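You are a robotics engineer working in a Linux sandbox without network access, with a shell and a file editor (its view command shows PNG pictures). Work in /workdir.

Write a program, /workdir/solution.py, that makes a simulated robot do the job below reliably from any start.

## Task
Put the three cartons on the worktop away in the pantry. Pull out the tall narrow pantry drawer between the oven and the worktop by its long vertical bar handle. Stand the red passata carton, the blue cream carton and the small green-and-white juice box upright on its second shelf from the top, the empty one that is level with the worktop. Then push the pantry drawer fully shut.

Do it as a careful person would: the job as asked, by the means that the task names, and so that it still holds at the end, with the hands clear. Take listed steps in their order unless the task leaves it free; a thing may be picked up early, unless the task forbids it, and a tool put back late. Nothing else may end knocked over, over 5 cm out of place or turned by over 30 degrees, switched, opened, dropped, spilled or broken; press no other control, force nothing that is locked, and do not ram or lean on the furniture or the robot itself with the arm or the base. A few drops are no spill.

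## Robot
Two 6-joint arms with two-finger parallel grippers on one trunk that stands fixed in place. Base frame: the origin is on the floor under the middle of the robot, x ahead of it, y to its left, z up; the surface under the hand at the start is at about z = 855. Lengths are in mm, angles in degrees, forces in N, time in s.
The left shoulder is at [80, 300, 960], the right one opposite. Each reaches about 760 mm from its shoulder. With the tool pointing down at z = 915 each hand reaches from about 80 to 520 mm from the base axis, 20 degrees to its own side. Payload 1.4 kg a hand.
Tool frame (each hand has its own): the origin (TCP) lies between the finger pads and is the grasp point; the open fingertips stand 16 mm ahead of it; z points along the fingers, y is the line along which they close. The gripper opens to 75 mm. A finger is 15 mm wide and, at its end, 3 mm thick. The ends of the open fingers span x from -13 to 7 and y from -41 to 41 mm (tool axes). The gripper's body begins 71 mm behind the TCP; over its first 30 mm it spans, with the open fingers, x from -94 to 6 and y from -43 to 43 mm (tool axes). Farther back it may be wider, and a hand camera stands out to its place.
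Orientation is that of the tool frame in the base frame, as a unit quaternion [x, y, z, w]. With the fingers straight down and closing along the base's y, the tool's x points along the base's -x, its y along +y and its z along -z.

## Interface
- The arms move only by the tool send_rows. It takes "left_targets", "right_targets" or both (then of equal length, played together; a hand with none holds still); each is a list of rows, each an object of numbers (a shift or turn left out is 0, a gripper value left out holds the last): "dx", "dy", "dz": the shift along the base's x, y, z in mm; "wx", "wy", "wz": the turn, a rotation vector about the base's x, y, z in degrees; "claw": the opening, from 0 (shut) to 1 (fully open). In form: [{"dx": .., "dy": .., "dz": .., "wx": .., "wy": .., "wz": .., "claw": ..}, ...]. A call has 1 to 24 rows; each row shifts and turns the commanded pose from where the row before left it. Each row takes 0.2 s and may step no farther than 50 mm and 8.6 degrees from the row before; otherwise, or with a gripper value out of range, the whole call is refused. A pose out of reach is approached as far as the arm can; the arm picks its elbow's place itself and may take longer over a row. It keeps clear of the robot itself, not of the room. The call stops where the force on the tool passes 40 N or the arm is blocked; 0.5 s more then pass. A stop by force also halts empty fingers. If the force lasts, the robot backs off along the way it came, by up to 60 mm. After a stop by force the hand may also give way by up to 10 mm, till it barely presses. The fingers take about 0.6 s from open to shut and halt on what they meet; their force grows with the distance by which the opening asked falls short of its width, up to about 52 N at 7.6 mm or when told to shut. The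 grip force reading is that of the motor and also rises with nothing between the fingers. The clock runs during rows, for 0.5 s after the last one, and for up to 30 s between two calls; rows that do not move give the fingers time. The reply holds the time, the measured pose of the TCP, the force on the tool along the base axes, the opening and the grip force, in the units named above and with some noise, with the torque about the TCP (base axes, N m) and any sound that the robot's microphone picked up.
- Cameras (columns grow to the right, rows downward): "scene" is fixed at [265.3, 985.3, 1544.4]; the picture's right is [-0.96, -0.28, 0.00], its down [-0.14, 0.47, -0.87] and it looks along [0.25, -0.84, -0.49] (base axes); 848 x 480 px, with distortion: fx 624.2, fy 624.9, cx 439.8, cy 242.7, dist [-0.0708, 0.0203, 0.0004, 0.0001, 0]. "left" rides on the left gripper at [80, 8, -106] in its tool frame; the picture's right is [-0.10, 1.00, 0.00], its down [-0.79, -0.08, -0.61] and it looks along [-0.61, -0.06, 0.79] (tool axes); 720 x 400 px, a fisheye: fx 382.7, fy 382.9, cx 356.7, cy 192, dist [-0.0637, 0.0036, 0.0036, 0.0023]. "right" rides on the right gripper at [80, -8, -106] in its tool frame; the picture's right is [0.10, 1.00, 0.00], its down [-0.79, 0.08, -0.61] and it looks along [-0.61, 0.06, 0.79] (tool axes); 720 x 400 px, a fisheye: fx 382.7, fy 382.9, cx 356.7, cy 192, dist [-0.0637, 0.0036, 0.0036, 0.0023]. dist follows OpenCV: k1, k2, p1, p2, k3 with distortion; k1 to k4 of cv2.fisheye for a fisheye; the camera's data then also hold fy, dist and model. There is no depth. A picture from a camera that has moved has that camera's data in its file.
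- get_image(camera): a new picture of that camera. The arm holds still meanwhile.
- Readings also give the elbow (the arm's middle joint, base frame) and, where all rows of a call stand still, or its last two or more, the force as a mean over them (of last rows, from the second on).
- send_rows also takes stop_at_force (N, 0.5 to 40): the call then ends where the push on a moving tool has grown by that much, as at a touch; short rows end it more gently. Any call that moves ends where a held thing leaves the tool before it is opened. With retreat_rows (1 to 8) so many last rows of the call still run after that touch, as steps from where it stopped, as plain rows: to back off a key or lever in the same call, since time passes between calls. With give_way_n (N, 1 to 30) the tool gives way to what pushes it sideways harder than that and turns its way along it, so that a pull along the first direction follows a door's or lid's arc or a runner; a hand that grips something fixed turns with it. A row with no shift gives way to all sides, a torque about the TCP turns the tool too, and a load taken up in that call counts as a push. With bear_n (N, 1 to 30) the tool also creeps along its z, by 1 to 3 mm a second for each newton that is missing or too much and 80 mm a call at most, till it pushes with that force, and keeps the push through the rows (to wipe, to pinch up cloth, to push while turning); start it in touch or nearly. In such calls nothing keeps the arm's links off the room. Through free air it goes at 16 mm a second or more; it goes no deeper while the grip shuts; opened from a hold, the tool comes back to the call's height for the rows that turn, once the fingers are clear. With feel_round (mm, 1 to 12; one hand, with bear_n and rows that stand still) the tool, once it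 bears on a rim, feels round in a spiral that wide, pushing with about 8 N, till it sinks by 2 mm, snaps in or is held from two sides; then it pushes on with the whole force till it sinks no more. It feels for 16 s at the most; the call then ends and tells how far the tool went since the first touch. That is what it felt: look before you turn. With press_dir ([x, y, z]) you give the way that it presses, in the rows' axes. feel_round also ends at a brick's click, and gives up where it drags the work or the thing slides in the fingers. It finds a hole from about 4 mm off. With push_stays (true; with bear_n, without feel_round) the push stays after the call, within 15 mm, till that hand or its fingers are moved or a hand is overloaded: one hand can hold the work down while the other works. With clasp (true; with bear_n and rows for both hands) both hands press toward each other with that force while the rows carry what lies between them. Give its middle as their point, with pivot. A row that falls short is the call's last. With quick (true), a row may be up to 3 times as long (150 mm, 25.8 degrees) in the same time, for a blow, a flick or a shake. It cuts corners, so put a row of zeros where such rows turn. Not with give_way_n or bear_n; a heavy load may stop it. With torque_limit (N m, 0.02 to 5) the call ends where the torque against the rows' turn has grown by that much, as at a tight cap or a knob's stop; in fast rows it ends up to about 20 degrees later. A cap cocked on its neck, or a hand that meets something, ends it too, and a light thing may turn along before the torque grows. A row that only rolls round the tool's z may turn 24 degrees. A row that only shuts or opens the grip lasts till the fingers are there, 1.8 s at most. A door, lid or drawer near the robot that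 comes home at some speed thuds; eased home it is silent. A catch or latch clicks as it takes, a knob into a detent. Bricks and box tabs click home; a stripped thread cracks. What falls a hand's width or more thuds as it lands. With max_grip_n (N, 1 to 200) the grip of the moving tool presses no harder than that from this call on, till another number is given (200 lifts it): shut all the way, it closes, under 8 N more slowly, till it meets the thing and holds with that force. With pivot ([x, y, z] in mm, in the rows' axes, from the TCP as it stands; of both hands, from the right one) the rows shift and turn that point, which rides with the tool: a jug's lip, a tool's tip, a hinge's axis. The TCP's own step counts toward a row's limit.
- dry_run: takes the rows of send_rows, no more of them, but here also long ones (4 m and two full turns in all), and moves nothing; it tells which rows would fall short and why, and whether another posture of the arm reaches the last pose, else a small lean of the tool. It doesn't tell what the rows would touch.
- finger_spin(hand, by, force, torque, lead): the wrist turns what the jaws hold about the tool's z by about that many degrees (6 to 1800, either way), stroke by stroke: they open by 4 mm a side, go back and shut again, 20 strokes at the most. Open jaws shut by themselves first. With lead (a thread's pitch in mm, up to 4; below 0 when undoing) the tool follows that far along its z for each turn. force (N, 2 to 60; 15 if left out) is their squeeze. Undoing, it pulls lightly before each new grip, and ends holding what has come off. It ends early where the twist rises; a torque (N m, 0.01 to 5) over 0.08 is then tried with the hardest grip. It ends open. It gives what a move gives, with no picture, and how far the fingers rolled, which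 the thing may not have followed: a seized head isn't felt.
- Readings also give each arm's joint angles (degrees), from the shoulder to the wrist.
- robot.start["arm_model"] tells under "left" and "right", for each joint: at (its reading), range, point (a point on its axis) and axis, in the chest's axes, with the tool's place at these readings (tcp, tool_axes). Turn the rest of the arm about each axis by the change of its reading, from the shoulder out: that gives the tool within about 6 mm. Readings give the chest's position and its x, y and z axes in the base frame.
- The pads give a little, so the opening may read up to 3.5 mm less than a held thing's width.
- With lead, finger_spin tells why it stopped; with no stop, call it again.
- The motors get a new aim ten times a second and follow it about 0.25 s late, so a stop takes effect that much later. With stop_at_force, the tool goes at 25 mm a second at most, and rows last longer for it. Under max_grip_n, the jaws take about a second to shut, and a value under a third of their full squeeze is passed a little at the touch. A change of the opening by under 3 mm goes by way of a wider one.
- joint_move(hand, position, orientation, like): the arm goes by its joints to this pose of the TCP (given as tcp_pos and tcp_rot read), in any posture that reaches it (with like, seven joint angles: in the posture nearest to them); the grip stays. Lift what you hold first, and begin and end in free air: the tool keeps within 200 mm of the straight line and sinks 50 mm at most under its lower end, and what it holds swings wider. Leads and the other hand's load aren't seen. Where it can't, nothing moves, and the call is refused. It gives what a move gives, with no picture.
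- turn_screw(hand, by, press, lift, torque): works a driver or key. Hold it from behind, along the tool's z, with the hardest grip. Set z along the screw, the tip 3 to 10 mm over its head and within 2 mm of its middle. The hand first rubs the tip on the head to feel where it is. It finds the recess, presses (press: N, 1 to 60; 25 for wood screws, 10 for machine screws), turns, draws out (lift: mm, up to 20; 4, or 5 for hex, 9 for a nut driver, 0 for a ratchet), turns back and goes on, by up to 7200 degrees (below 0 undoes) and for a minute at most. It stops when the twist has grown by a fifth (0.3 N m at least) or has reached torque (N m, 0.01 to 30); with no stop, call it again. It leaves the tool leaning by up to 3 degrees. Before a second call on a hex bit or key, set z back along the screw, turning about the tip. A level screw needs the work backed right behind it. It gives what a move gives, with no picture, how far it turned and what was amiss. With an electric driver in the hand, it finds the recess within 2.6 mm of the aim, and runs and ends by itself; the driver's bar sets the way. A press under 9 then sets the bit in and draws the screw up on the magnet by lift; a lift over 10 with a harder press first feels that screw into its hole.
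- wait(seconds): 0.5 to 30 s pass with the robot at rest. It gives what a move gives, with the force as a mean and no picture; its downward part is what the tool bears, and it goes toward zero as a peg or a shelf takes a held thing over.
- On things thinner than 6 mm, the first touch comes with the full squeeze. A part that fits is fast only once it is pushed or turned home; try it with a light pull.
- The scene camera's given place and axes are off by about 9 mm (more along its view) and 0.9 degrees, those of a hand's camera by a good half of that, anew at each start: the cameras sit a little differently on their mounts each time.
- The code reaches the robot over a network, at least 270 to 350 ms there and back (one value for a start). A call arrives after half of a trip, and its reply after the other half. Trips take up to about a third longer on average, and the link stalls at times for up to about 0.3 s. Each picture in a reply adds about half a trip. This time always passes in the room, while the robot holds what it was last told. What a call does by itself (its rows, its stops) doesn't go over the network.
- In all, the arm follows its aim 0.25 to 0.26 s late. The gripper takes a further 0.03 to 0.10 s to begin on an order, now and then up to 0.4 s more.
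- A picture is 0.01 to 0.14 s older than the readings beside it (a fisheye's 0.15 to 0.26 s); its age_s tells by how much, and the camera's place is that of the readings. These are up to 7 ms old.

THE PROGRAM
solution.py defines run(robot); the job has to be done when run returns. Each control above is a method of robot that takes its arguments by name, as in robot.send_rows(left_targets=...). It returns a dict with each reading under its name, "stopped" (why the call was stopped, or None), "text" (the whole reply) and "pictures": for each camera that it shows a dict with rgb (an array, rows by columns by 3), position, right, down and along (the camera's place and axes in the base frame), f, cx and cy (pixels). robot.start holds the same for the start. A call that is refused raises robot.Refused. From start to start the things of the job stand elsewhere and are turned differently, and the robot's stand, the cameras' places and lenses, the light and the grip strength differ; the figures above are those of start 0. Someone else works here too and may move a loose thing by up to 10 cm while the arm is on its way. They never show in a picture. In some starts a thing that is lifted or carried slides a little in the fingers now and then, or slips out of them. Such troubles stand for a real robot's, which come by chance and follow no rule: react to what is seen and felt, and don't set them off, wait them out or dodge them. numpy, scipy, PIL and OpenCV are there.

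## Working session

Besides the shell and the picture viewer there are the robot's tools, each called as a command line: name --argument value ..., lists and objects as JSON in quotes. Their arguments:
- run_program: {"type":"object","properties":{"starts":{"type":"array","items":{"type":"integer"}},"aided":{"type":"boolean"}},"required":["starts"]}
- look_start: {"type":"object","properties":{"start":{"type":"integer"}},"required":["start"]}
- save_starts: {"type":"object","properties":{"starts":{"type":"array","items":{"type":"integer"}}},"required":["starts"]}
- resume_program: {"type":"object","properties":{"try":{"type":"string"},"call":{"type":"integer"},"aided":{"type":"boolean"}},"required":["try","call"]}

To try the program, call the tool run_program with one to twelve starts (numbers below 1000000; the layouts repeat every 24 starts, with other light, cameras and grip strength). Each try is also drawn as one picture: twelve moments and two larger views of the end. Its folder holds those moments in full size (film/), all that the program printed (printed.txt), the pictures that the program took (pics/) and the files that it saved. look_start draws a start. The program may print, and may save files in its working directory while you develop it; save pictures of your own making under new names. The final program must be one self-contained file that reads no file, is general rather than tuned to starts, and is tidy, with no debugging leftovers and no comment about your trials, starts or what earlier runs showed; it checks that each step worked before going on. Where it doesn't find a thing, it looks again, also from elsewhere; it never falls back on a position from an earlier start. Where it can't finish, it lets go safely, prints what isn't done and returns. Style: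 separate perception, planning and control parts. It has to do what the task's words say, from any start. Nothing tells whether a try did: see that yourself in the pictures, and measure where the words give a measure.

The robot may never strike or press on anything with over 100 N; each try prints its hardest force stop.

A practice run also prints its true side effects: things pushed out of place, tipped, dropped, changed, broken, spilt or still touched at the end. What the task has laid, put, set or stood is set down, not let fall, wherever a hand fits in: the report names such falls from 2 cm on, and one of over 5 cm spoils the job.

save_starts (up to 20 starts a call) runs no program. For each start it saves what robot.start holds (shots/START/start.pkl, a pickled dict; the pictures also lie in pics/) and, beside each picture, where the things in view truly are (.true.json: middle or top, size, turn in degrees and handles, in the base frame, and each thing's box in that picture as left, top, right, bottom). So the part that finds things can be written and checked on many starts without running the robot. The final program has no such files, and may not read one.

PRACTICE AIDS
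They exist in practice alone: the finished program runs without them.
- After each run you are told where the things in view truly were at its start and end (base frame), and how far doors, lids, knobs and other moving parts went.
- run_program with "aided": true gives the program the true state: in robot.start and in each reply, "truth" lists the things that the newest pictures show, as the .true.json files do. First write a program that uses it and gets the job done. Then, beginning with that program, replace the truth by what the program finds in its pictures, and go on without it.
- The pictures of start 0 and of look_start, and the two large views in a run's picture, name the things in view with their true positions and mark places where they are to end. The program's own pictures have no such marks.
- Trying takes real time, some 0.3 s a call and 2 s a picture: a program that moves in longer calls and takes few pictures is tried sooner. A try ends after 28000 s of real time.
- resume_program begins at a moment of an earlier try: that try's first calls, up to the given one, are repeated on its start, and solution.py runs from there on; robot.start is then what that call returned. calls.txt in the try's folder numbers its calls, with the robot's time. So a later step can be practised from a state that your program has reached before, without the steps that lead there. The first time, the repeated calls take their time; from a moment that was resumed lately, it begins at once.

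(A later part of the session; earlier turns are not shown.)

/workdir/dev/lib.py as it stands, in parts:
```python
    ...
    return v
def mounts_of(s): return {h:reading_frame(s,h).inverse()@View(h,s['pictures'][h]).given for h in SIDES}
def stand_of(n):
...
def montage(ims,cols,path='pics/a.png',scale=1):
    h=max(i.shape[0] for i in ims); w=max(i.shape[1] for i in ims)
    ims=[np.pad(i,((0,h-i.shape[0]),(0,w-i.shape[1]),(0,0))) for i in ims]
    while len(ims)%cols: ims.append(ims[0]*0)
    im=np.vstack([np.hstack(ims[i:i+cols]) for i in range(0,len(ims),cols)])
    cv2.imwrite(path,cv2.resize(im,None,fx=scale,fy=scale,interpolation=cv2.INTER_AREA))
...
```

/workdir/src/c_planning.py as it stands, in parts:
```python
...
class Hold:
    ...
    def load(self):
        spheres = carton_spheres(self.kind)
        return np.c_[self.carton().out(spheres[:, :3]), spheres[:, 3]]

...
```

View /workdir/runs/007_start8/film.png

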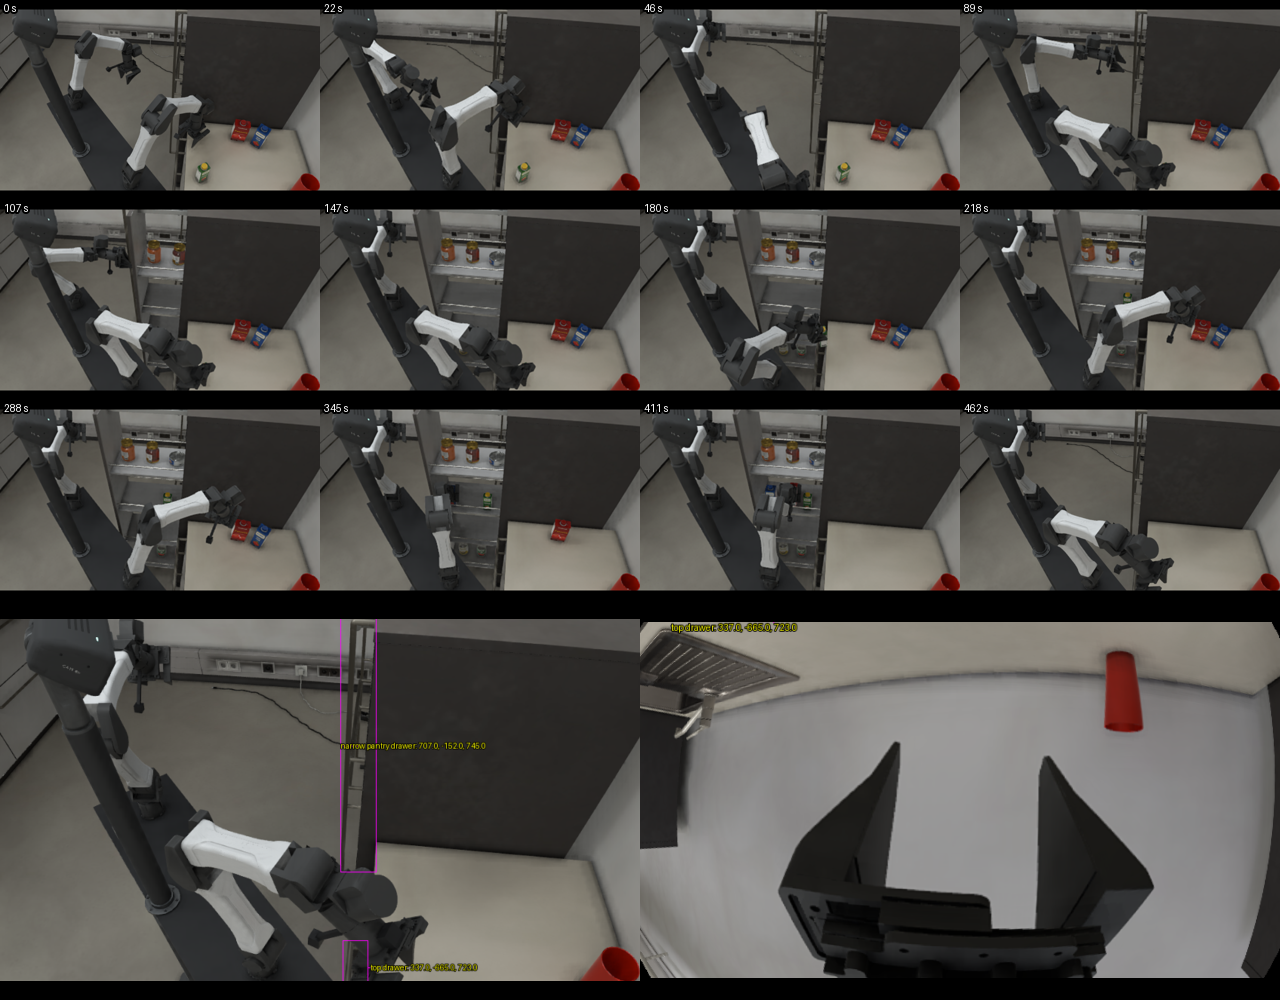

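```bash
cd /workdir && cp solution.py dev/v1_dev.py && cut -c1-190 runs/007_start8/printed.txt | sed -n 1,330p
```

```text
> survey
  #1 t10 l n14 at [ 324.1 -115.8 1056.6 -135.7   58. ] err [-0.1 -0.4 -2.3] rot 0.6 F [-3.5 -4.7  3.4] w 75.3 0.0 
  #2 t14 r n14 at [ -99.4  308.8 1055.3 -135.2   57.5] err [-0.6  0.3 -1.8] rot 0.8 F [ 0.1 -0.7  0.3] w 75.0 0.2 
  > calibrate left ([..],[..],[..])
    > watch left [..]
      #3 t16 l n6 at [ 272.2  -50.6 1087.5 -151.3   42.7] err [ 0.4 -2.  -1.3] rot 0.9 F [-1.1 -1.5  3.2] w 75.3 0.0 
    #4 get_image {'camera': 'left'} TRUTH {op: 0.0; juice: [-176.1  502.8  855.    33.     0. ]; passata: [-367.7  253.1  855.    -7.     0. ]; cream: [-468.1  278.6  855.   -36.     0. ]}
    > watch left [..]
      #5 t19 l n10 at [ 175.1  219.3 1008.  -165.5   54.4] err [ 0.5 -0.4  0.7] rot 0.3 F [ 6.  -3.9 -3.6] w 75.3 0.1 
    #6 get_image {'camera': 'left'} TRUTH {op: 0.0; juice: [-176.1  502.8  855.    33.     0. ]; passata: [-367.7  253.1  855.    -7.     0. ]; cream: [-468.1  278.6  855.   -36.     0. ]}
    > watch left [..]
      #7 t22 l n6 at [ 264.5  232.4 1051.1 -180.8   36. ] err [ 0.3 -0.8  0.1] rot 0.5 F [-1.6  1.4  0.8] w 75.3 0.1 
    #8 get_image {'camera': 'left'} TRUTH {op: 0.0; juice: [-176.1  502.8  855.    33.     0. ]; passata: [-367.7  253.1  855.    -7.     0. ]; cream: [-468.1  278.6  855.   -36.     0. ]}
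    > watch left [..]
      #9 t25 l n6 at [ 199.3  269.9 1017.4 -167.7   54.3] err [ 0.5 -0.5  1.2] rot 0.6 F [ 4.7 -2.8 -3.5] w 75.3 0.1 
    #10 get_image {'camera': 'left'} TRUTH {op: 0.0; juice: [-176.1  502.8  855.    33.     0. ]; passata: [-367.7  253.1  855.    -7.     0. ]; cream: [-468.1  278.6  855.   -36.     0. ]}
  > calibrate right ([..],[..],[..])
    > watch right [..]
      #11 t33 l n22 at [ 594.1 -158.4 1120.   -84.8   40. ] err [ 0.2  3.2 -3.4] rot 0.7 F [-2.1  2.8 -3.8] w 75.3 0.0 
      #12 t36 r n10 at [  -6.4  402.1 1020.4 -176.8   38.7] err [-0.2 -1.4  1.5] rot 0.6 F [ 0.4 -2.9  2.7] w 75.0 0.0 
    #13 get_image {'camera': 'right'} TRUTH {op: 0.0; juice: [-176.1  502.8  855.    33.     0. ]; passata: [-367.7  253.1  855.    -7.     0. ]; cream: [-468.1  278.6  855.   -36.     0. ]}
    > watch right [..]
      #14 t39 r n7 at [  23.9  380.4 1026.6 -163.7   68.4] err [ 0.5  1.8 -0.8] rot 0.6 F [ 1.8  2.6 -2.3] w 75.0 0.0 
    #15 get_image {'camera': 'right'} TRUTH {op: 0.0; juice: [-176.1  502.8  855.    33.     0. ]; passata: [-367.7  253.1  855.    -7.     0. ]; cream: [-468.1  278.6  855.   -36.     0. ]}
    > watch right [..]
      #16 t43 r n14 at [-161.8  601.3 1057.3 -142.7   28.7] err [ 3.3 -0.6 -4.3] rot 1.0 F [ 2.5 -4.2 -3.8] w 75.0 0.0 
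    #17 get_image {'camera': 'right'} TRUTH {op: 0.0; juice: [-176.1  502.8  855.    33.     0. ]; passata: [-367.7  253.1  855.    -7.     0. ]; cream: [-468.1  278.6  855.   -36.     0. ]}
    > watch right [..]
      #18 t46 r n8 at [ -31.8  688.4 1018.9 -163.6   38.9] err [-0.6  0.6  0.1] rot 0.6 F [0.1 2.8 2.3] w 75.0 0.0 
    #19 get_image {'camera': 'right'} TRUTH {op: 0.0; juice: [-176.1  502.8  855.    33.     0. ]; passata: [-367.7  253.1  855.    -7.     0. ]; cream: [-468.1  278.6  855.   -36.     0. ]}
    > watch right [..]
      #20 t49 r n8 at [-137.5  722.1 1075.1 -169.9   55.5] err [ 1.7  0.8 -0.9] rot 0.5 F [ 4.1 -2.4 -4.8] w 75.0 0.0 
    #21 get_image {'camera': 'right'} TRUTH {op: 0.0; juice: [-176.1  502.8  855.    33.     0. ]; passata: [-367.7  253.1  855.    -7.     0. ]; cream: [-468.1  278.6  855.   -36.     0. ]}
  #22 t55 r n8 at [-137.   680.6 1120.  -204.2   40. ] err [ 0.4  0.8 -0.9] rot 0.6 F [-2.1  3.9  4.5] w 75.0 0.1 
    #23 get_image {'camera': 'scene'} TRUTH {op: 0.0; juice: [-176.1  502.8  855.    33.     0. ]; passata: [-367.7  253.1  855.    -7.     0. ]; cream: [-468.1  278.6  855.   -36.     0. ]}
    layout [ 393.4  391.2 -134.2] [-13.3  -6.2  -8.4   0.3   0.8   0.1] op 0.3
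  < note_things cpu 4.2 {cream carton: [-469.1  278.3  855.   143.1] m0.65 s1.00; passata carton: [-368.8  252.2  855.   172.6] m0.86 s1.00; cup: [-601.4  547.4  855.    -7.3] m0.94 s0.61}
  < note_things cpu 4.9 {juice box: [-186.   504.5  855.    36.2] m0.73 s0.90; cup: [-604.   541.3  855.    -2. ] m0.90 s0.48; passata carton: [-398.   241.8  855.    -7.4] m0.68 s0.51}
  < note_things cpu 3.7 {cream carton: [-481.7  276.6  855.   140.2] m0.45 s0.48; juice box: [-185.2  505.7  855.    35.6] m0.66 s1.00}
  < note_things cpu 4.8 {cream carton: [-494.2  253.8  855.   145.1] m0.42 s1.00; juice box: [-189.1  487.7  855.    32.3] m0.89 s0.66; cup: [-635.4  533.5  855.     1.5] m0.96 s1.00; passat
  < note_things cpu 4.3 {cup: [-661.3  533.1  855.     0.6] m0.96 s1.00; passata carton: [-409.3  227.4  855.   164.2] m0.83 s0.47}
  < note_things cpu 5.3 {cream carton: [-491.1  257.9  855.   145.3] m0.53 s0.74; juice box: [-186.4  494.8  855.    35.8] m0.61 s1.00; cup: [-635.8  532.2  855.     1.7] m0.96 s1.00; passat
> open_pantry
  > take_bar pull
    #24 t88 l n17 at [  59.    -0.  1092.5 -180.    12. ] err [ 3. -1. -1.] rot 0.7 F [ 6.2  2.8 -3.3] w 75.3 0.1 
    #25 t90 l n2 at [  59.    -0.  1092.5 -180.    12. ] err [ 0.5  0.3 -0.2] rot 0.3 F [ 4.5  2.2 -0.8] w 75.3 0.1 
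      #26 get_image {'camera': 'left'} TRUTH {op: 0.0; juice: [-176.1  502.8  855.    33.     0. ]; passata: [-367.7  253.1  855.    -7.     0. ]; cream: [-468.1  278.6  855.   -36.     0. ]
      layout [ 393.9  392.3 -134.1] [-0.8 -0.1 -0.1  0.1 -0.5 -0.2] op 0.4
    #27 t92 l n2 at [  62.5    0.7 1094.2 -180.1   11.8] err [0.3 0.2 0.3] rot 0.2 F [ 2.8  1.2 -0.6] w 46.0 0.0 
    #28 t94 l n3 at [  59.1   -0.  1092.5 -180.    12. ] err [-0.2  0.5  1.2] rot 0.3 F [ 5.6  1.1 -1.7] w 46.0 0.1 
    #29 t96 l n8 at [  -4.5    0.  1079.  -180.    12. ] err [-0.3 -0.4  4.2] rot 1.2 F [ 4.6  0.3 -2. ] w 46.0 0.0 
    #30 t97 l n2 at [  -4.5    0.  1079.  -180.    12. ] err [-0.4  0.1  3.5] rot 0.5 F [1.9 0.8 0.8] w 46.0 0.0 
    #31 t99 l n2 at [  -4.5    0.  1079.  -180.    12. ] err [-0.8  0.5  2.7] rot 0.6 F [ 0.2 -1.2  1.8] w 46.0 0.1 
    #32 t100 l n2 at [  -4.5    0.  1079.  -180.    12. ] err [-1.   0.2  2.2] rot 0.6 F [0.6 0.6 1.5] w 14.1 49.7 
  < take_bar cpu 2.4 Move(24.4 left None)
  #33 t103 l n9 at [  33.    0. 1079. -180.   12.] err [-17.2  -3.3   2.8] rot 3.5 F [-15.2  -3.4   0.2] w 14.1 50.6 
  #34 t107 l n15 at [ 246.4   -0.  1079.  -180.    12. ] err [-7.9 -1.9  0.8] rot 1.1 F [-5.7 -1.7  1.8] w 14.1 49.8 
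  #35 t111 l n15 at [ 383.1   -2.1 1079.  -155.    12. ] err [-7.2 -0.7  0.6] rot 1.0 F [-1.2 -6.6  0.4] w 13.7 50.0 
  > leave_bar left
    #36 t112 l n2 at [ 383.1   -2.1 1079.  -155.    12. ] err [-4.3  1.2 -0.6] rot 0.6 F [-0.8 -0.9  1.9] w 46.2 0.0 
    #37 t117 l n21 at [ 440.7   24.8 1092.5 -155.    12. ] err [-2.4  0.1 -8.5] rot 1.3 F [-2.5 -0.5 -2. ] w 46.2 0.0 
    #38 t119 l n2 at [ 440.7   24.8 1092.5 -155.    12. ] err [-2.7  0.5 -8. ] rot 1.4 F [ 0.6 -0.6 -0.3] w 74.8 0.0 
      #39 get_image {'camera': 'left'} TRUTH {op: 381.7; juice: [-176.1  502.8  855.    33.     0. ]; passata: [-367.7  253.1  855.    -7.     0. ]; cream: [-468.1  278.6  855.   -36.     0.
      layout [ 394.   392.4 -134.1] [-0.8 -0.1 -0.1 -0.2 -0.6 -0.2] op 382.2
      #40 get_image {'camera': 'scene'} TRUTH {op: 381.7; juice: [-176.1  502.8  855.    33.     0. ]; passata: [-367.7  253.1  855.    -7.     0. ]; cream: [-468.1  278.6  855.   -36.     0
      layout [ 394.2  392.3 -134. ] [-14.1  -7.   -8.4   0.3   0.9   0.2] op 382.8
> put_cartons_away
  > look_for passata carton
  > look_for cream carton
  > look_for juice box
  > choose
  < choose cpu 23.4 (Move(15.5 right [juice box t90 p26 h69 b4]),None)
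  > approach Move(15.5 right [juice box t90 p26 h69 b4])
    > watch right [..] [-147.   450.2 1050.3 -225.7   41. ] 280 False
      #41 t147 l n14 at [ 599.3 -157.7 1120.   -84.    40. ] err [-2.6  2.4 -7.3] rot 0.7 F [ 0.   1.6 -3.4] w 74.8 0.1 
      #42 t150 r n13 at [   0.6  362.4 1019.8 -148.2   65.6] err [-0.6  3.  -1.3] rot 0.6 F [ 0.7  1.3 -0.9] w 75.0 0.1 
    #43 t152 r n2 at [   0.6  362.4 1019.8 -148.2   65.6] err [-0.6  2.9 -1.2] rot 0.6 F [ 0.8  2.6 -2. ] w 75.0 0.1 
      #44 get_image {'camera': 'right'} TRUTH {op: 381.7; juice: [-176.1  502.8  855.    33.     0. ]; passata: [-367.7  253.1  855.    -7.     0. ]; cream: [-468.1  278.6  855.   -36.     0
      layout [ 394.3  392.3 -134. ] [-0.4  0.6 -0.6  2.3  1.7 -2.1] op 382.8
    < note_things cpu 3.0 {juice box: [-184.8  505.5  855.    36.3] m0.66 s1.00; cup: [-602.9  543.8  855.     1. ] m0.89 s1.00}
    < regrasp cpu 0.0 Move(2.5 right [juice box t90 p26 h69 b4])
    #45 t159 r n16 at [-146.5  461.8  950.3 -228.7   26. ] err [ 2.4  0.6 -1.1] rot 0.7 F [ 2.2  4.6 -1.5] w 75.0 0.0 
    #46 t160 r n2 at [-146.5  461.8  950.3 -228.7   26. ] err [ 0.5  0.5 -0.3] rot 0.3 F [ 1.1  3.7 -1.1] w 75.0 0.0 
      #47 get_image {'camera': 'right'} TRUTH {op: 381.7; juice: [-176.1  502.8  855.    33.     0. ]; passata: [-367.7  253.1  855.    -7.     0. ]; cream: [-468.1  278.6  855.   -36.     0
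      layout [ 394.3  392.4 -134.1] [-0.4  0.5 -0.6  2.1  1.5 -2. ] op 382.8
    < note_things cpu 4.3 {cream carton: [-491.3  282.6  855.   138.2] m0.45 s0.86; juice box: [-180.6  508.7  855.    35.3] m0.73 s0.90; cup: [-613.7  554.2  855.     0.3] m0.94 s1.00}
    < regrasp cpu 0.0 Move(2.6 right [juice box t90 p26 h69 b4])
  < approach cpu 7.8 Move(2.6 right [juice box t90 p26 h69 b4])
  > take Move(2.6 right [juice box t90 p26 h69 b4])
    #48 t169 r n13 at [-179.3  504.5  924.  -229.4   26. ] err [-2.3 -2.2 -0.7] rot 0.4 F [-1.4 -3.1  0. ] w 75.0 0.0 
    #49 t170 r n2 at [-179.3  504.5  924.  -229.4   26. ] err [-0.1  0.9 -0.3] rot 0.4 F [-1.7 -4.5 -0.9] w 75.0 0.0 
    #50 t171 r n2 at [-179.3  504.5  924.  -229.4   26. ] err [ 0.1  0.4 -0.1] rot 0.3 F [-0.8 -1.5  0.6] w 47.4 49.7 
      #51 get_image {'camera': 'right'} TRUTH {op: 381.7; juice: [-176.1  501.3  855.    33.     0. ]; passata: [-367.7  253.1  855.    -7.     0. ]; cream: [-468.1  278.6  855.   -36.     0
      layout [ 394.2  392.3 -134. ] [-0.4  0.4 -0.2  2.2  1.3 -1.9] op 382.8
    #52 t174 r n6 at [-179.3  504.5  959.  -229.4   26. ] err [ 3.4  1.9 -6.4] rot 1.3 F [-0.8 -0.2 -5.1] w 47.4 49.4 
      #53 get_image {'camera': 'right'} TRUTH {op: 381.7; juice: [-173.9  503.5  885.    33.     1. ]; passata: [-367.7  253.1  855.    -7.     0. ]; cream: [-468.1  278.6  855.   -36.     0
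      layout [ 394.2  392.3 -134. ] [-0.3  0.4 -0.2  2.2  1.4 -1.9] op 382.8
  < take cpu 0.3 True
  > deliver right None
    #54 t180 r n19 at [ -75.1  349.4  976.8 -160.    20. ] err [ 1.2  3.4 -3. ] rot 1.4 F [ 0.  -0.8 -0.8] w 46.3 49.7 
    #55 t184 r n19 at [ 30.  192.9 994.6 -90.   14. ] err [  3.2   6.1 -10.3] rot 2.1 F [ 1.   5.1 -0.1] w 45.8 48.1 
    #56 t186 r n2 at [ 30.  192.9 994.6 -90.   14. ] err [-0.3 -0.1 -0.2] rot 0.3 F [ 2.1  2.6 -0.8] w 45.8 48.0 
      #57 get_image {'camera': 'right'} TRUTH {op: 381.7; juice: [ 27.6 190.2 916.   -2.   13. ]; passata: [-367.7  253.1  855.    -7.     0. ]; cream: [-468.1  278.6  855.   -36.     0. ]}
      layout [ 394.9  391.9 -134. ] [-0.2  1.  -0.5  2.2  1.9 -1.9] op 383.4
    #58 t188 r n3 at [ 30.  192.9 994.6 -90.   14. ] err [-0.7 -2.   0.2] rot 0.1 F [ 1.1 -0.6 -0.4] w 45.8 48.3 
    #59 t191 r n13 at [ 30.  102.9 994.6 -90.   14. ] err [-2.1  2.9 -0.2] rot 0.7 F [ 1.4  3.6 -1. ] w 45.8 47.6 
    #60 t194 r n10 at [ 30.   88.6 941.  -90.   26. ] err [-1.7  2.1  5. ] rot 0.9 F [ 1.3  4.5 -1.4] w 45.8 48.0 
    > stand right [ 30.   88.6 919.  -90.   26. ] [ 30.  142.6 945.3 -90.   26. ]
      #61 t195 r n2 at [ 30.   88.6 941.  -90.   26. ] err [-0.8 -0.3  0.3] rot 0.3 F [ 1.   4.3 -1.6] w 45.8 47.5 
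        #62 get_image {'camera': 'right'} TRUTH {op: 381.7; juice: [ 24.7  91.2 869.   -1.    2. ]; passata: [-367.7  253.1  855.    -7.     0. ]; cream: [-468.1  278.6  855.   -36.     0. ]
        layout [ 394.9  391.3 -133.9] [-0.4  0.4 -1.   3.4  2.2 -2.2] op 383.8
      #63 t198 r n9 at [ 30.   88.6 915.  -90.   26. ] err [-0.7 -4.4 10.3] rot 1.1 F [-1.3  0.   2.7] w 45.8 48.1 
      #64 t200 r n2 at [ 30.   88.6 915.  -90.   26. ] err [-1.1 -5.  10.8] rot 1.4 F [0.7 1.  2.4] w 66.6 0.0 
      #65 t202 r n7 at [ 30.  142.6 945.3 -90.   26. ] err [-0.3 -8.8  6. ] rot 1.3 F [-1.3 -3.6 -0.5] w 66.6 0.0 
        #66 get_image {'camera': 'right'} TRUTH {op: 381.7; juice: [ 25.5  84.9 850.   -1.    0. ]; passata: [-367.7  253.1  855.    -7.     0. ]; cream: [-468.1  278.6  855.   -36.     0. ]
        layout [ 395.   391.4 -133.9] [-0.1  0.5 -0.9  3.4  2.2 -2.2] op 383.9
  > look_for passata carton
  > look_for cream carton
  > choose
  < choose cpu 10.2 (Move(22.2 right [cream carton t90 p21 h73 b0]),None)
  > approach Move(22.2 right [cream carton t90 p21 h73 b0])
    > watch right [..] [-427.2  336.9 1056.7 -127.7   36. ] 280 False
      #67 t217 r n16 at [-235.5  333.9 1056.6 -117.5   54. ] err [ 1.5 -7.3  7.1] rot 1.7 F [-0.8 -1.   1.5] w 66.6 0.1 
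    #68 t219 r n2 at [-235.5  333.9 1056.6 -117.5   54. ] err [ 1.4 -7.1  7. ] rot 1.6 F [0.7 0.4 0.8] w 74.8 0.1 
      #69 get_image {'camera': 'right'} TRUTH {op: 381.7; juice: [ 25.5  84.9 850.   -1.    0. ]; passata: [-367.7  253.1  855.    -7.     0. ]; cream: [-468.1  278.6  855.   -36.     0. ]; 
      layout [ 394.9  391.3 -133.9] [-0.2  0.6 -0.9  3.1  2.3 -2.1] op 383.8
    < note_things cpu 4.8 {cream carton: [-467.   278.9  855.   -37. ] m0.60 s0.98; passata carton: [-369.9  251.1  855.    -9.2] m0.82 s0.90}
    < regrasp cpu 0.0 Move(19.8 right [cream carton t90 p21 h73 b0])
    #70 t226 r n8 at [-441.9  348.2  956.7 -111.2   21. ] err [ 2.  -5.7  8.7] rot 0.9 F [6.1 0.5 0.8] w 74.8 0.1 
    #71 t228 r n2 at [-441.9  348.2  956.7 -111.2   21. ] err [-1.  -0.7  1.5] rot 0.5 F [ 8.4 -0.1 -0.6] w 74.8 0.1 
      #72 get_image {'camera': 'right'} TRUTH {op: 381.7; juice: [ 25.5  84.9 850.   -1.    0. ]; passata: [-367.7  253.1  855.    -7.     0. ]; cream: [-468.1  278.6  855.   -36.     0. ]; 
      layout [ 394.9  391.4 -134. ] [-0.3  0.7 -0.9  3.2  2.4 -2. ] op 383.8
    < note_things cpu 7.7 {cream carton: [-465.5  281.7  855.   148.4] m0.59 s0.81; passata carton: [-361.1  245.4  855.    11. ] m0.71 s0.95}
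    < regrasp cpu 0.0 Move(4.3 right [cream carton t90 p21 h73 b0])
    < regrasp cpu 0.0 Move(4.3 right [cream carton t90 p21 h73 b0])
    #73 t237 r n5 at [-425.3  342.5  956.7 -123.8   21. ] err [-3.7  1.7 -9. ] rot 0.9 F [-6.6 -1.3  0.4] w 74.8 0.1 
    #74 t239 r n2 at [-425.3  342.5  956.7 -123.8   21. ] err [ 0.3  1.7 -1.3] rot 0.3 F [-6.5 -0.3 -0.4] w 74.8 0.1 
    #75 t240 r n2 at [-425.3  342.5  956.7 -123.8   21. ] err [ 1.2 -0.6 -1.3] rot 0.2 F [-3.4 -0.2 -1.3] w 74.8 0.0 
      #76 get_image {'camera': 'right'} TRUTH {op: 381.7; juice: [ 25.5  84.9 850.   -1.    0. ]; passata: [-367.7  253.1  855.    -7.     0. ]; cream: [-468.1  278.6  855.   -36.     0. ]; 
      layout [ 395.   391.4 -134. ] [-0.4  0.8 -0.9  3.2  2.5 -1.9] op 383.8
    < note_things cpu 6.8 {cream carton: [-464.7  285.1  855.   143.4] m0.61 s0.82; passata carton: [-372.6  276.   855.   151. ] m0.72 s0.76}
    < regrasp cpu 0.0 Move(inf right [cream carton t90 p21 h73 b0])
    < regrasp cpu 0.0 Move(inf right [cream carton t90 p21 h73 b0])
  > look_for passata carton
  > look_for cream carton
  > choose
  < choose cpu 17.6 (Move(34.0 right [passata carton t0 p21 h95 b18]),None)
  > approach Move(34.0 right [passata carton t0 p21 h95 b18])
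    > watch right [..] [-289.9  265.8 1075.1 -187.    36. ] 280 False
      #77 t268 r n12 at [-223.   488.8 1070.4 -181.    49.4] err [-1.  -2.7  1. ] rot 0.8 F [ 1.2  1.4 -4.5] w 74.8 0.2 
    #78 t269 r n2 at [-223.   488.8 1070.4 -181.    49.4] err [-0.9 -2.3  1. ] rot 0.9 F [ 1.   1.  -3.7] w 74.8 0.0 
      #79 get_image {'camera': 'right'} TRUTH {op: 381.7; juice: [ 25.5  84.9 850.   -1.    0. ]; passata: [-367.7  253.1  855.    -7.     0. ]; cream: [-468.1  278.6  855.   -36.     0. ]; 
      layout [ 395.   391.4 -134. ] [-0.5  0.9 -1.   3.1  1.9 -1.7] op 383.8
    < note_things cpu 4.8 {cream carton: [-473.1  277.4  855.   141.5] m0.54 s1.00; passata carton: [-376.   248.8  855.   170.7] m0.78 s1.00; cup: [-602.8  545.   855.     2.6] m0.92 s0.95}
    < regrasp cpu 0.0 Move(6.6 right [passata carton t0 p21 h95 b18])
  > look_for passata carton
  > look_for cream carton
  > choose
  < choose cpu 9.5 (Move(22.7 right [cream carton t90 p21 h84 b13]),None)
  > approach Move(22.7 right [cream carton t90 p21 h84 b13])
    > watch right [..] [-432.3  340.6 1060.5 -120.8   36. ] 280 False
      #80 t287 r n12 at [-235.5  334.2 1056.6 -117.5   54. ] err [ 0.7 -0.7  9.3] rot 1.3 F [ 7.6  2.5 -6.3] w 74.8 0.0 
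    #81 t289 r n2 at [-235.5  334.2 1056.6 -117.5   54. ] err [ 1.2 -1.1  9.2] rot 1.3 F [ 4.   1.8 -2.5] w 74.8 0.0 
      #82 get_image {'camera': 'right'} TRUTH {op: 381.7; juice: [ 25.5  84.9 850.   -1.    0. ]; passata: [-367.7  253.1  855.    -7.     0. ]; cream: [-468.1  278.6  855.   -36.     0. ]; 
      layout [ 395.   391.4 -134. ] [-0.5  0.8 -1.   2.9  2.2 -2. ] op 383.8
    < note_things cpu 3.2 {cream carton: [-468.8  278.1  855.   142.1] m0.59 s1.00; passata carton: [-369.7  251.3  855.    -8. ] m0.84 s0.90}
    < regrasp cpu 0.0 Move(7.3 right [cream carton t90 p21 h84 b13])
    #83 t295 r n9 at [-437.3  342.1  960.5 -116.4   21. ] err [ 1.7 -2.7 14.8] rot 1.8 F [-2.8 -0.2  1.1] w 74.8 0.0 
    #84 t296 r n2 at [-437.3  342.1  960.5 -116.4   21. ] err [ 0.9 -1.6 -3.8] rot 0.8 F [ 7.5  0.4 -1.6] w 74.8 0.1 
    #85 t298 r n2 at [-437.3  342.1  960.5 -116.4   21. ] err [ 0.4  0.3 -1.7] rot 0.5 F [ 1.4 -0.6 -0.4] w 74.8 0.1 
      #86 get_image {'camera': 'right'} TRUTH {op: 381.7; juice: [ 25.5  84.9 850.   -1.    0. ]; passata: [-367.7  253.1  855.    -7.     0. ]; cream: [-468.1  278.6  855.   -36.     0. ]; 
      layout [ 395.   391.4 -134. ] [-0.4  0.8 -0.9  3.   2.2 -1.8] op 383.8
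    < note_things cpu 6.9 {cream carton: [-465.1  281.9  855.   149.9] m0.61 s0.79; passata carton: [-365.2  251.8  855.     3. ] m0.72 s0.88}
    < regrasp cpu 0.0 Move(4.6 right [cream carton t90 p21 h84 b13])
  < approach cpu 10.4 Move(4.6 right [cream carton t90 p21 h84 b13])
  > take Move(4.6 right [cream carton t90 p21 h84 b13])
    #87 t307 r n9 at [-460.4  292.4  939.  -118.8   21. ] err [-1.5  3.   4.5] rot 1.3 F [ 9.1  2.4 -0.3] w 74.8 0.1 
    #88 t308 r n2 at [-460.4  292.4  939.  -118.8   21. ] err [-0.4  0.4 -0.4] rot 0.4 F [ 6.2  1.5 -0.3] w 74.8 0.0 
    #89 t310 r n2 at [-460.4  292.4  939.  -118.8   21. ] err [-0.6  0.1 -0.8] rot 0.6 F [ 7.5  1.8 -0.9] w 56.0 49.9 
      #90 get_image {'camera': 'right'} TRUTH {op: 381.7; juice: [ 25.5  84.9 850.   -1.    0. ]; passata: [-367.7  253.1  855.    -7.     0. ]; cream: [-470.2  279.3  855.   -36.     0. ]; 
      layout [ 395.   391.4 -134. ] [-0.5  0.8 -0.9  3.   2.3 -1.8] op 383.8
    #91 t313 r n5 at [-460.4  292.4  974.  -118.8   21. ] err [  1.5   1.7 -17.6] rot 2.4 F [ 6.6  2.2 -3.6] w 56.0 49.9 
      #92 get_image {'camera': 'right'} TRUTH {op: 381.7; juice: [ 25.5  84.9 850.   -1.    0. ]; passata: [-367.7  253.1  855.    -7.     0. ]; cream: [-466.   279.3  870.   -36.     2. ]; 
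      layout [ 395.   391.4 -134. ] [-0.6  0.8 -0.8  3.   2.4 -1.8] op 383.8
  < take cpu 0.3 True
  > deliver right None
    #93 t318 r n17 at [-333.7  358.2 1008.5 -103.9   18.1] err [ -1.    1.1 -16.4] rot 2.7 F [-8.6  0.5 -0.6] w 54.4 43.3 
    #94 t323 r n17 at [ -30.9  263.4 1020.4  -97.5   13.5] err [ -1.   -0.1 -10.5] rot 2.1 F [-4.1 -1.2 -1.2] w 54.4 43.6 
    #95 t327 r n17 at [ 240.   214.2 1007.5  -90.     9. ] err [-1.7 -1.1 -9.3] rot 1.4 F [-0.5  0.3  2.7] w 54.4 43.5 
    #96 t328 r n2 at [ 240.   214.2 1007.5  -90.     9. ] err [-0.1 -0.1 -7.1] rot 1.0 F [-0.6 -3.6 -0.8] w 54.4 43.7 
    #97 t329 r n2 at [ 240.   214.2 1007.5  -90.     9. ] err [ 0.1  1.2 -3. ] rot 0.4 F [-0.8 -1.5 -3.2] w 54.4 43.4 
    #98 t331 r n2 at [ 240.   214.2 1007.5  -90.     9. ] err [0.5 0.2 1.6] rot 0.5 F [-3.3  1.1 -2.4] w 54.4 43.7 
      #99 get_image {'camera': 'right'} TRUTH {op: 381.7; juice: [ 25.5  84.9 850.   -1.    0. ]; passata: [-367.7  253.1  855.    -7.     0. ]; cream: [237.6 193.7 923.   -1.   12. ]}
      layout [ 395.1  391.6 -134. ] [-0.5  0.8 -1.1  3.4  2.3 -2.1] op 383.8
    #100 t333 r n3 at [ 240.   214.2 1007.5  -90.     9. ] err [-0.1 -0.   2.2] rot 0.6 F [ 0.4 -0.6 -2.1] w 54.4 43.5 
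    #101 t336 r n15 at [ 240.   105.2 1007.5  -90.     9. ] err [0.7 2.6 2.8] rot 0.6 F [-0.9  4.2 -1.5] w 54.4 43.6 
    #102 t339 r n10 at [240.  88. 956. -90.  21.] err [0.8 1.8 7.9] rot 1.4 F [-0.5  2.8 -0.8] w 54.4 43.8 
    > stand right [240.  88. 934. -90.  21.] [240.  144.  955.5 -90.   21. ]
      #103 t341 r n2 at [240.  88. 956. -90.  21.] err [-0.1  0.9 -0.5] rot 0.2 F [-0.4  4.  -0.7] w 54.4 44.3 
        #104 get_image {'camera': 'right'} TRUTH {op: 381.7; juice: [ 25.5  84.9 850.   -1.    0. ]; passata: [-367.7  253.1  855.    -7.     0. ]; cream: [239.7  71.4 871.   -1.    1. ]}
        layout [ 395.   391.4 -134. ] [-0.3  0.3 -0.7  3.5  2.1 -2.3] op 383.8
      #105 t344 r n8 at [240.  88. 930. -90.  21.] err [ 1.3 -2.5  5.5] rot 0.2 F [ 1.7 -2.6  1.2] w 54.4 43.3 
      #106 t345 r n2 at [240.  88. 930. -90.  21.] err [ 1.8 -2.4  5.4] rot 0.4 F [ 0.1 -0.4  1.5] w 74.6 0.0 
      #107 t348 r n8 at [240.  144.  955.5 -90.   21. ] err [ 0.6 -7.6  5.2] rot 1.0 F [ 1.2 -3.9  0.5] w 74.6 0.1 
        #108 get_image {'camera': 'right'} TRUTH {op: 381.7; juice: [ 25.5  84.9 850.   -1.    0. ]; passata: [-367.7  253.1  855.    -7.     0. ]; cream: [239.   66.5 850.    0.    0. ]}
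        layout [ 394.9  391.4 -134. ] [-0.5  0.3 -0.6  3.3  2.3 -2.4] op 383.7
  > look_for passata carton
  > choose
  < choose cpu 5.0 (Move(22.3 right [passata carton t0 p21 h73 b18]),None)
  > approach Move(22.3 right [passata carton t0 p21 h73 b18])
    > watch right [..] [-285.   255.3 1053.1 -177.1   36. ] 280 False
      #109 t358 r n19 at [-223.   488.9 1070.4 -181.    49.4] err [ 1.3 -6.   4.4] rot 1.1 F [ 5.4 -0.1 -4.9] w 74.6 0.1 
    #110 t360 r n2 at [-223.   488.9 1070.4 -181.    49.4] err [ 1.2 -5.9  4.5] rot 1.2 F [ 4.6  1.  -4.3] w 74.6 0.1 
      #111 get_image {'camera': 'right'} TRUTH {op: 381.7; juice: [ 25.5  84.9 850.   -1.    0. ]; passata: [-367.7  253.1  855.    -7.     0. ]; cream: [239.   66.5 850.    0.    0. ]; red:
      layout [ 395.   391.3 -134. ] [-0.5  0.1 -0.5  3.3  1.6 -2.1] op 383.6
    < note_things cpu 3.6 {passata carton: [-372.5  249.7  855.    -7.6] m0.80 s1.00; cup: [-601.7  546.   855.     1.5] m0.93 s0.96}
    < regrasp cpu 0.0 Move(5.7 right [passata carton t0 p21 h73 b18])
    #112 t367 r n10 at [-286.2  252.7  953.1 -178.6   21. ] err [ 1.2 -0.9  6.4] rot 0.9 F [-1.4 -1.2  1.1] w 74.6 0.1 
    #113 t368 r n2 at [-286.2  252.7  953.1 -178.6   21. ] err [-0.1 -1.9  4. ] rot 0.4 F [1.5 1.8 1. ] w 74.6 0.1 
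    #114 t369 r n2 at [-286.2  252.7  953.1 -178.6   21. ] err [-0.7 -1.   2.4] rot 0.9 F [-0.2  1.1  1.8] w 74.6 0.1 
    #115 t370 r n2 at [-286.2  252.7  953.1 -178.6   21. ] err [-0.5 -0.9  1.2] rot 0.6 F [-0.   0.8  0.9] w 74.6 0.0 
      #116 get_image {'camera': 'right'} TRUTH {op: 381.7; juice: [ 25.5  84.9 850.   -1.    0. ]; passata: [-367.7  253.1  855.    -7.     0. ]; cream: [239.   66.5 850.    0.    0. ]; red:
      layout [ 395.   391.3 -134. ] [-0.4  0.3 -0.5  3.2  1.5 -1.8] op 383.7
    < note_things cpu 2.6 {cup: [-608.4  545.8  855.     1.2] m0.92 s1.00; passata carton: [-371.4  251.4  855.    -3.5] m0.57 s0.96}
    < regrasp cpu 0.0 Move(5.7 right [passata carton t0 p21 h73 b18])
  < approach cpu 6.6 Move(5.7 right [passata carton t0 p21 h73 b18])
  > take Move(5.7 right [passata carton t0 p21 h73 b18])
    #117 t376 r n8 at [-352.4  251.5  928.  -178.6   21. ] err [ 3.1  0.8 -5.6] rot 1.3 F [5.2 3.1 0.2] w 74.6 0.1 
    #118 t377 r n2 at [-352.4  251.5  928.  -178.6   21. ] err [-0.  -1.2  0.7] rot 0.3 F [3.8 2.2 0.1] w 74.6 0.1 
    #119 t379 r n2 at [-352.4  251.5  928.  -178.6   21. ] err [-1.1 -0.5  1. ] rot 0.3 F [2.5 1.5 0.8] w 47.2 49.6 
      #120 get_image {'camera': 'right'} TRUTH {op: 381.7; juice: [ 25.5  84.9 850.   -1.    0. ]; passata: [-368.4  249.6  855.    -2.     1. ]; cream: [239.   66.5 850.    0.    0. ]; red:
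      layout [ 394.9  391.3 -134. ] [-0.4  0.2 -0.5  3.3  1.4 -1.8] op 383.7
    #121 t382 r n5 at [-352.4  251.5  963.  -178.6   21. ] err [  3.6   1.9 -31.3] rot 4.3 F [ 1.5  1.2 -4.9] w 46.8 47.7 
      #122 get_image {'camera': 'right'} TRUTH {op: 381.7; juice: [ 25.5  84.9 850.   -1.    0. ]; passata: [-364.2  252.4  854.    -1.     3. ]; cream: [239.   66.5 850.    0.    0. ]; red:
      layout [ 394.9  391.3 -134. ] [-0.4  0.3 -0.4  3.3  1.4 -1.8] op 383.7
  < take cpu 0.2 True
  > deliver right None
    #123 t386 r n14 at [ -97.3  254.6  963.3 -136.    21.1] err [ -3.5   2.2 -12.8] rot 2.5 F [-5.1 -5.6 -1.2] w 46.5 47.0 
    #124 t390 r n14 at [120. 212. 993. -90.  21.] err [ -2.4  10.6 -25.3] rot 4.5 F [-0.5  5.6 -4.4] w 46.5 44.7 
    #125 t391 r n2 at [120. 212. 993. -90.  21.] err [ -1.8   3.3 -11. ] rot 2.1 F [ 0.1  2.1 -3.2] w 46.5 44.5 
    #126 t392 r n2 at [120. 212. 993. -90.  21.] err [ 0.2 -0.1 -3.9] rot 0.9 F [-1.8 -1.  -3.5] w 46.5 44.9 
    #127 t393 r n2 at [120. 212. 993. -90.  21.] err [ 0.5 -1.3 -0.4] rot 0.5 F [ 0.5 -1.2 -3.5] w 46.5 44.8 
      #128 get_image {'camera': 'right'} TRUTH {op: 381.7; juice: [ 25.5  84.9 850.   -1.    0. ]; passata: [116.7 183.1 895.   88.    2. ]; cream: [239.   66.5 850.    0.    0. ]}
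      layout [ 395.   391.1 -134. ] [-0.3  0.5 -0.4  2.9  2.  -1.9] op 383.7
    #129 t395 r n3 at [120. 212. 993. -90.  21.] err [-0.3 -2.7  2.6] rot 0.8 F [ 0.3 -2.8 -1.9] w 46.5 44.4 
    #130 t400 r n18 at [120.  83. 993. -90.  21.] err [-1.2 -0.5  3. ] rot 1.5 F [-0.2  5.  -3.3] w 46.4 43.4 
    #131 t402 r n8 at [120.  83. 945. -90.  21.] err [-0.8 -3.1 10.8] rot 2.1 F [-0.3 -2.2 -0.1] w 46.4 43.8 
    > stand right [120.  83. 923. -90.  21.] [120.  148.4 948.1 -90.   21. ]
      #132 t404 r n2 at [120.  83. 945. -90.  21.] err [-1.3 -0.5  5.4] rot 1.2 F [-0.9  0.3 -0.5] w 46.4 44.3 
      #133 t405 r n2 at [120.  83. 945. -90.  21.] err [-0.4 -0.4  3.5] rot 0.8 F [-0.8  3.8 -1.4] w 46.4 44.3 
      #134 t406 r n2 at [120.  83. 945. -90.  21.] err [-0.3 -0.6  3.4] rot 0.8 F [-0.4  4.2 -1.1] w 46.4 43.7 
        #135 get_image {'camera': 'right'} TRUTH {op: 381.7; juice: [ 25.5  84.9 850.   -1.    0. ]; passata: [113.8  57.3 850.   89.    2. ]; cream: [239.   66.5 850.    0.    0. ]}
        layout [ 394.9  391.  -134. ] [-0.4  0.3 -0.5  2.9  2.2 -1.8] op 383.6
      #136 t409 r n8 at [120.  83. 919. -90.  21.] err [ -1.2 -11.1  29. ] rot 5.1 F [-1.2  1.2  4.9] w 46.4 43.9 
      #137 t411 r n2 at [120.  83. 919. -90.  21.] err [ -0.9 -10.1  20.3] rot 3.8 F [-1.   0.3  2.6] w 66.1 0.1 
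      #138 t413 r n9 at [120.  148.4 948.1 -90.   21. ] err [ 2.4 -9.6 12. ] rot 2.7 F [ 0.7 -4.2 -1. ] w 66.1 0.0 
        #139 get_image {'camera': 'right'} TRUTH {op: 381.7; juice: [ 25.5  84.9 850.   -1.    0. ]; passata: [113.1  41.  850.   89.    0. ]; cream: [239.   66.5 850.    0.    0. ]}
        layout [ 395.  391. -134.] [-0.1  0.4 -0.6  3.   2.3 -2.1] op 383.5
> shut_pantry
  > take_bar push
    #140 t420 r n21 at [-136.8  677.9 1120.  -204.    40. ] err [ 2.8 -8.4 10.3] rot 2.5 F [ 1.  -1.  -2.8] w 66.1 0.1 
    #141 t424 l n14 at [ 438.6   20.1 1092.5 -160.    12. ] err [-1.3  0.8 -5.3] rot 1.4 F [ 2.6 -1.3  2.4] w 74.8 0.0 
    #142 t425 l n2 at [ 438.6   20.1 1092.5 -160.    12. ] err [-0.8  1.  -4.8] rot 0.7 F [-0.3 -0.2 -2.1] w 74.8 0.0 
    #143 t426 l n2 at [ 438.6   20.1 1092.5 -160.    12. ] err [-0.8  0.9 -0.8] rot 0.5 F [-1.6  1.2 -2. ] w 74.8 0.1 
      #144 get_image {'camera': 'left'} TRUTH {op: 381.7; juice: [ 25.5  84.9 850.   -1.    0. ]; passata: [113.1  41.  850.   89.    0. ]; cream: [239.   66.5 850.    0.    0. ]}
      layout [ 395.1  391.4 -133.9] [-0.8 -0.  -1.  -0.   0.2 -0.5] op 383.6
    #145 t429 l n2 at [ 438.3   21.  1096.7 -160.2   11.2] err [-0.8  0.9  1.6] rot 0.6 F [ 0.1  1.  -0.8] w 45.6 0.2 
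    #146 t430 l n3 at [ 438.7   20.1 1092.5 -160.    12. ] err [-0.7  1.   3.5] rot 0.7 F [ 1.6 -0.7  2. ] w 45.6 0.1 
    #147 t435 l n20 at [ 379.    -1.7 1079.  -160.    12. ] err [0.8 0.3 4.4] rot 0.8 F [ 0.8 -0.8  1.8] w 45.6 0.1 
    #148 t436 l n2 at [ 379.    -1.7 1079.  -160.    12. ] err [-1.2  0.   1. ] rot 0.3 F [ 2.6 -0.7  2. ] w 45.6 0.0 
    #149 t438 l n2 at [ 379.    -1.7 1079.  -160.    12. ] err [-1.2 -0.3  1.1] rot 0.1 F [ 1.3 -0.7  1.7] w 14.2 50.2 
  < take_bar cpu 1.5 Move(10.5 left None)
  #150 t441 l n14 at [ 244.7   -0.  1079.  -180.    12. ] err [ 1.6 -1.   2.4] rot 1.0 F [ 7.5  1.2 -0.2] w 13.6 50.2 
  #151 t445 l n14 at [  44.6    0.  1079.  -180.    12. ] err [ 3.8 -1.1  3. ] rot 0.7 F [7.8 1.5 0.1] w 13.6 50.2 
  #152 t449 l n16 at [ -10.9   -0.  1079.  -180.    12. ] err [ 2.9 -1.   3.3] rot 0.7 F [10.3  2.5  1.2] w 13.6 50.1  heard=click
  > leave_bar left
    #153 t451 l n2 at [ -10.9   -0.  1079.  -180.    12. ] err [ 3.4 -1.8  4. ] rot 0.8 F [-0.3 -0.4 -0.2] w 45.8 0.1 
    #154 t454 l n8 at [  52.7    0.  1092.5 -180.    12. ] err [-5.   0.2 -3.9] rot 0.8 F [-4.7 -1.3  0.8] w 45.8 0.1 
    #155 t456 l n2 at [  52.7    0.  1092.5 -180.    12. ] err [-5.3  0.9 -4.2] rot 0.9 F [-2.   0.1  0.1] w 74.6 0.1 
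      #156 get_image {'camera': 'left'} TRUTH {op: 0.3; juice: [-355.7   84.1  850.    -1.     0. ]; passata: [-268.    40.3  850.    89.     0. ]; cream: [-142.8   66.5  850.     0.     0. 
      layout [ 395.1  391.8 -133.9] [-1.1  0.3 -0.7  0.1 -0.  -0.3] op 2.6
      #157 get_image {'camera': 'scene'} TRUTH {op: 0.3; juice: [-355.7   84.1  850.    -1.     0. ]; passata: [-268.    40.3  850.    89.     0. ]; cream: [-142.8   66.5  850.     0.     0.
      layout [ 395.1  391.8 -133.9] [-15.6  -5.  -10.2   0.3   1.1   0.3] op 2.1
  #158 t461 l n18 at [ 601.9 -157.6 1120.   -83.9   40. ] err [-1.7 -0.5 -2.8] rot 0.5 F [-0.4  1.9 -5.3] w 74.6 0.1 
CPU 166.147792029
```

```bash
cd /workdir && ls -la --time-style=full-iso runs/007_start8 runs/007_start3 | cut -c30-; ls runs/007_start8/pics | head -20; cat > dev/show.py <<'E'
# usage: show.py run call call ...   -> pics/a.png
from lib import *
L=pickle.load(open(f'runs/{sys.argv[1]}/log.pkl','rb'))
ims=[]
for n in map(int,sys.argv[2:]):
    for c,p in L[n]['reply']['pictures'].items():
        im=cv2.imdecode(p['rgb'],1)[...,::-1].copy(); cv2.putText(im,str(n),(5,20),0,0.7,(0,255,255),2); ims.append(im)
montage(ims,2 if len(ims)<7 else 3,scale=1 if len(ims)<7 else 0.75)
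E
python3 dev/show.py 007_start8 116 120 122 128 135 139
```

```text
4096 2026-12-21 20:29:25.344302954 +0000 .
4096 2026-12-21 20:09:05.228260903 +0000 ..
4598 1970-01-01 00:00:00.000000000 +0000 calls.txt
4096 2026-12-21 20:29:25.288302952 +0000 film
4518 1970-01-01 00:00:00.000000000 +0000 film.png
0143 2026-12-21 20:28:44.536301547 +0000 log.pkl
4096 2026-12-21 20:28:35.710340995 +0000 pics
5432 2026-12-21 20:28:44.500301546 +0000 printed.txt
7396 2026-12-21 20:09:05.237236703 +0000 solution.py



4096 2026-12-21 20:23:07.148289919 +0000 .
4096 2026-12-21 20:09:05.228260903 +0000 ..
3337 1970-01-01 00:00:00.000000000 +0000 calls.txt
4096 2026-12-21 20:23:07.100289918 +0000 film
7464 1970-01-01 00:00:00.000000000 +0000 film.png
5831 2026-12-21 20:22:24.116288436 +0000 log.pkl
4096 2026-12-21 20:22:17.866172943 +0000 pics
0614 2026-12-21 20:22:24.096700387 +0000 printed.txt
7396 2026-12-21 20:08:57.008089673 +0000 solution.py
000_left.json
000_left.png
000_right.json
000_right.png
000_scene.json
000_scene.png
006_left.json
006_left.png
008_left.json
008_left.png
011_left.json
011_left.png
013_left.json
013_left.png
017_right.json
017_right.png
020_right.json
020_right.png
022_right.json
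022_right.png
```

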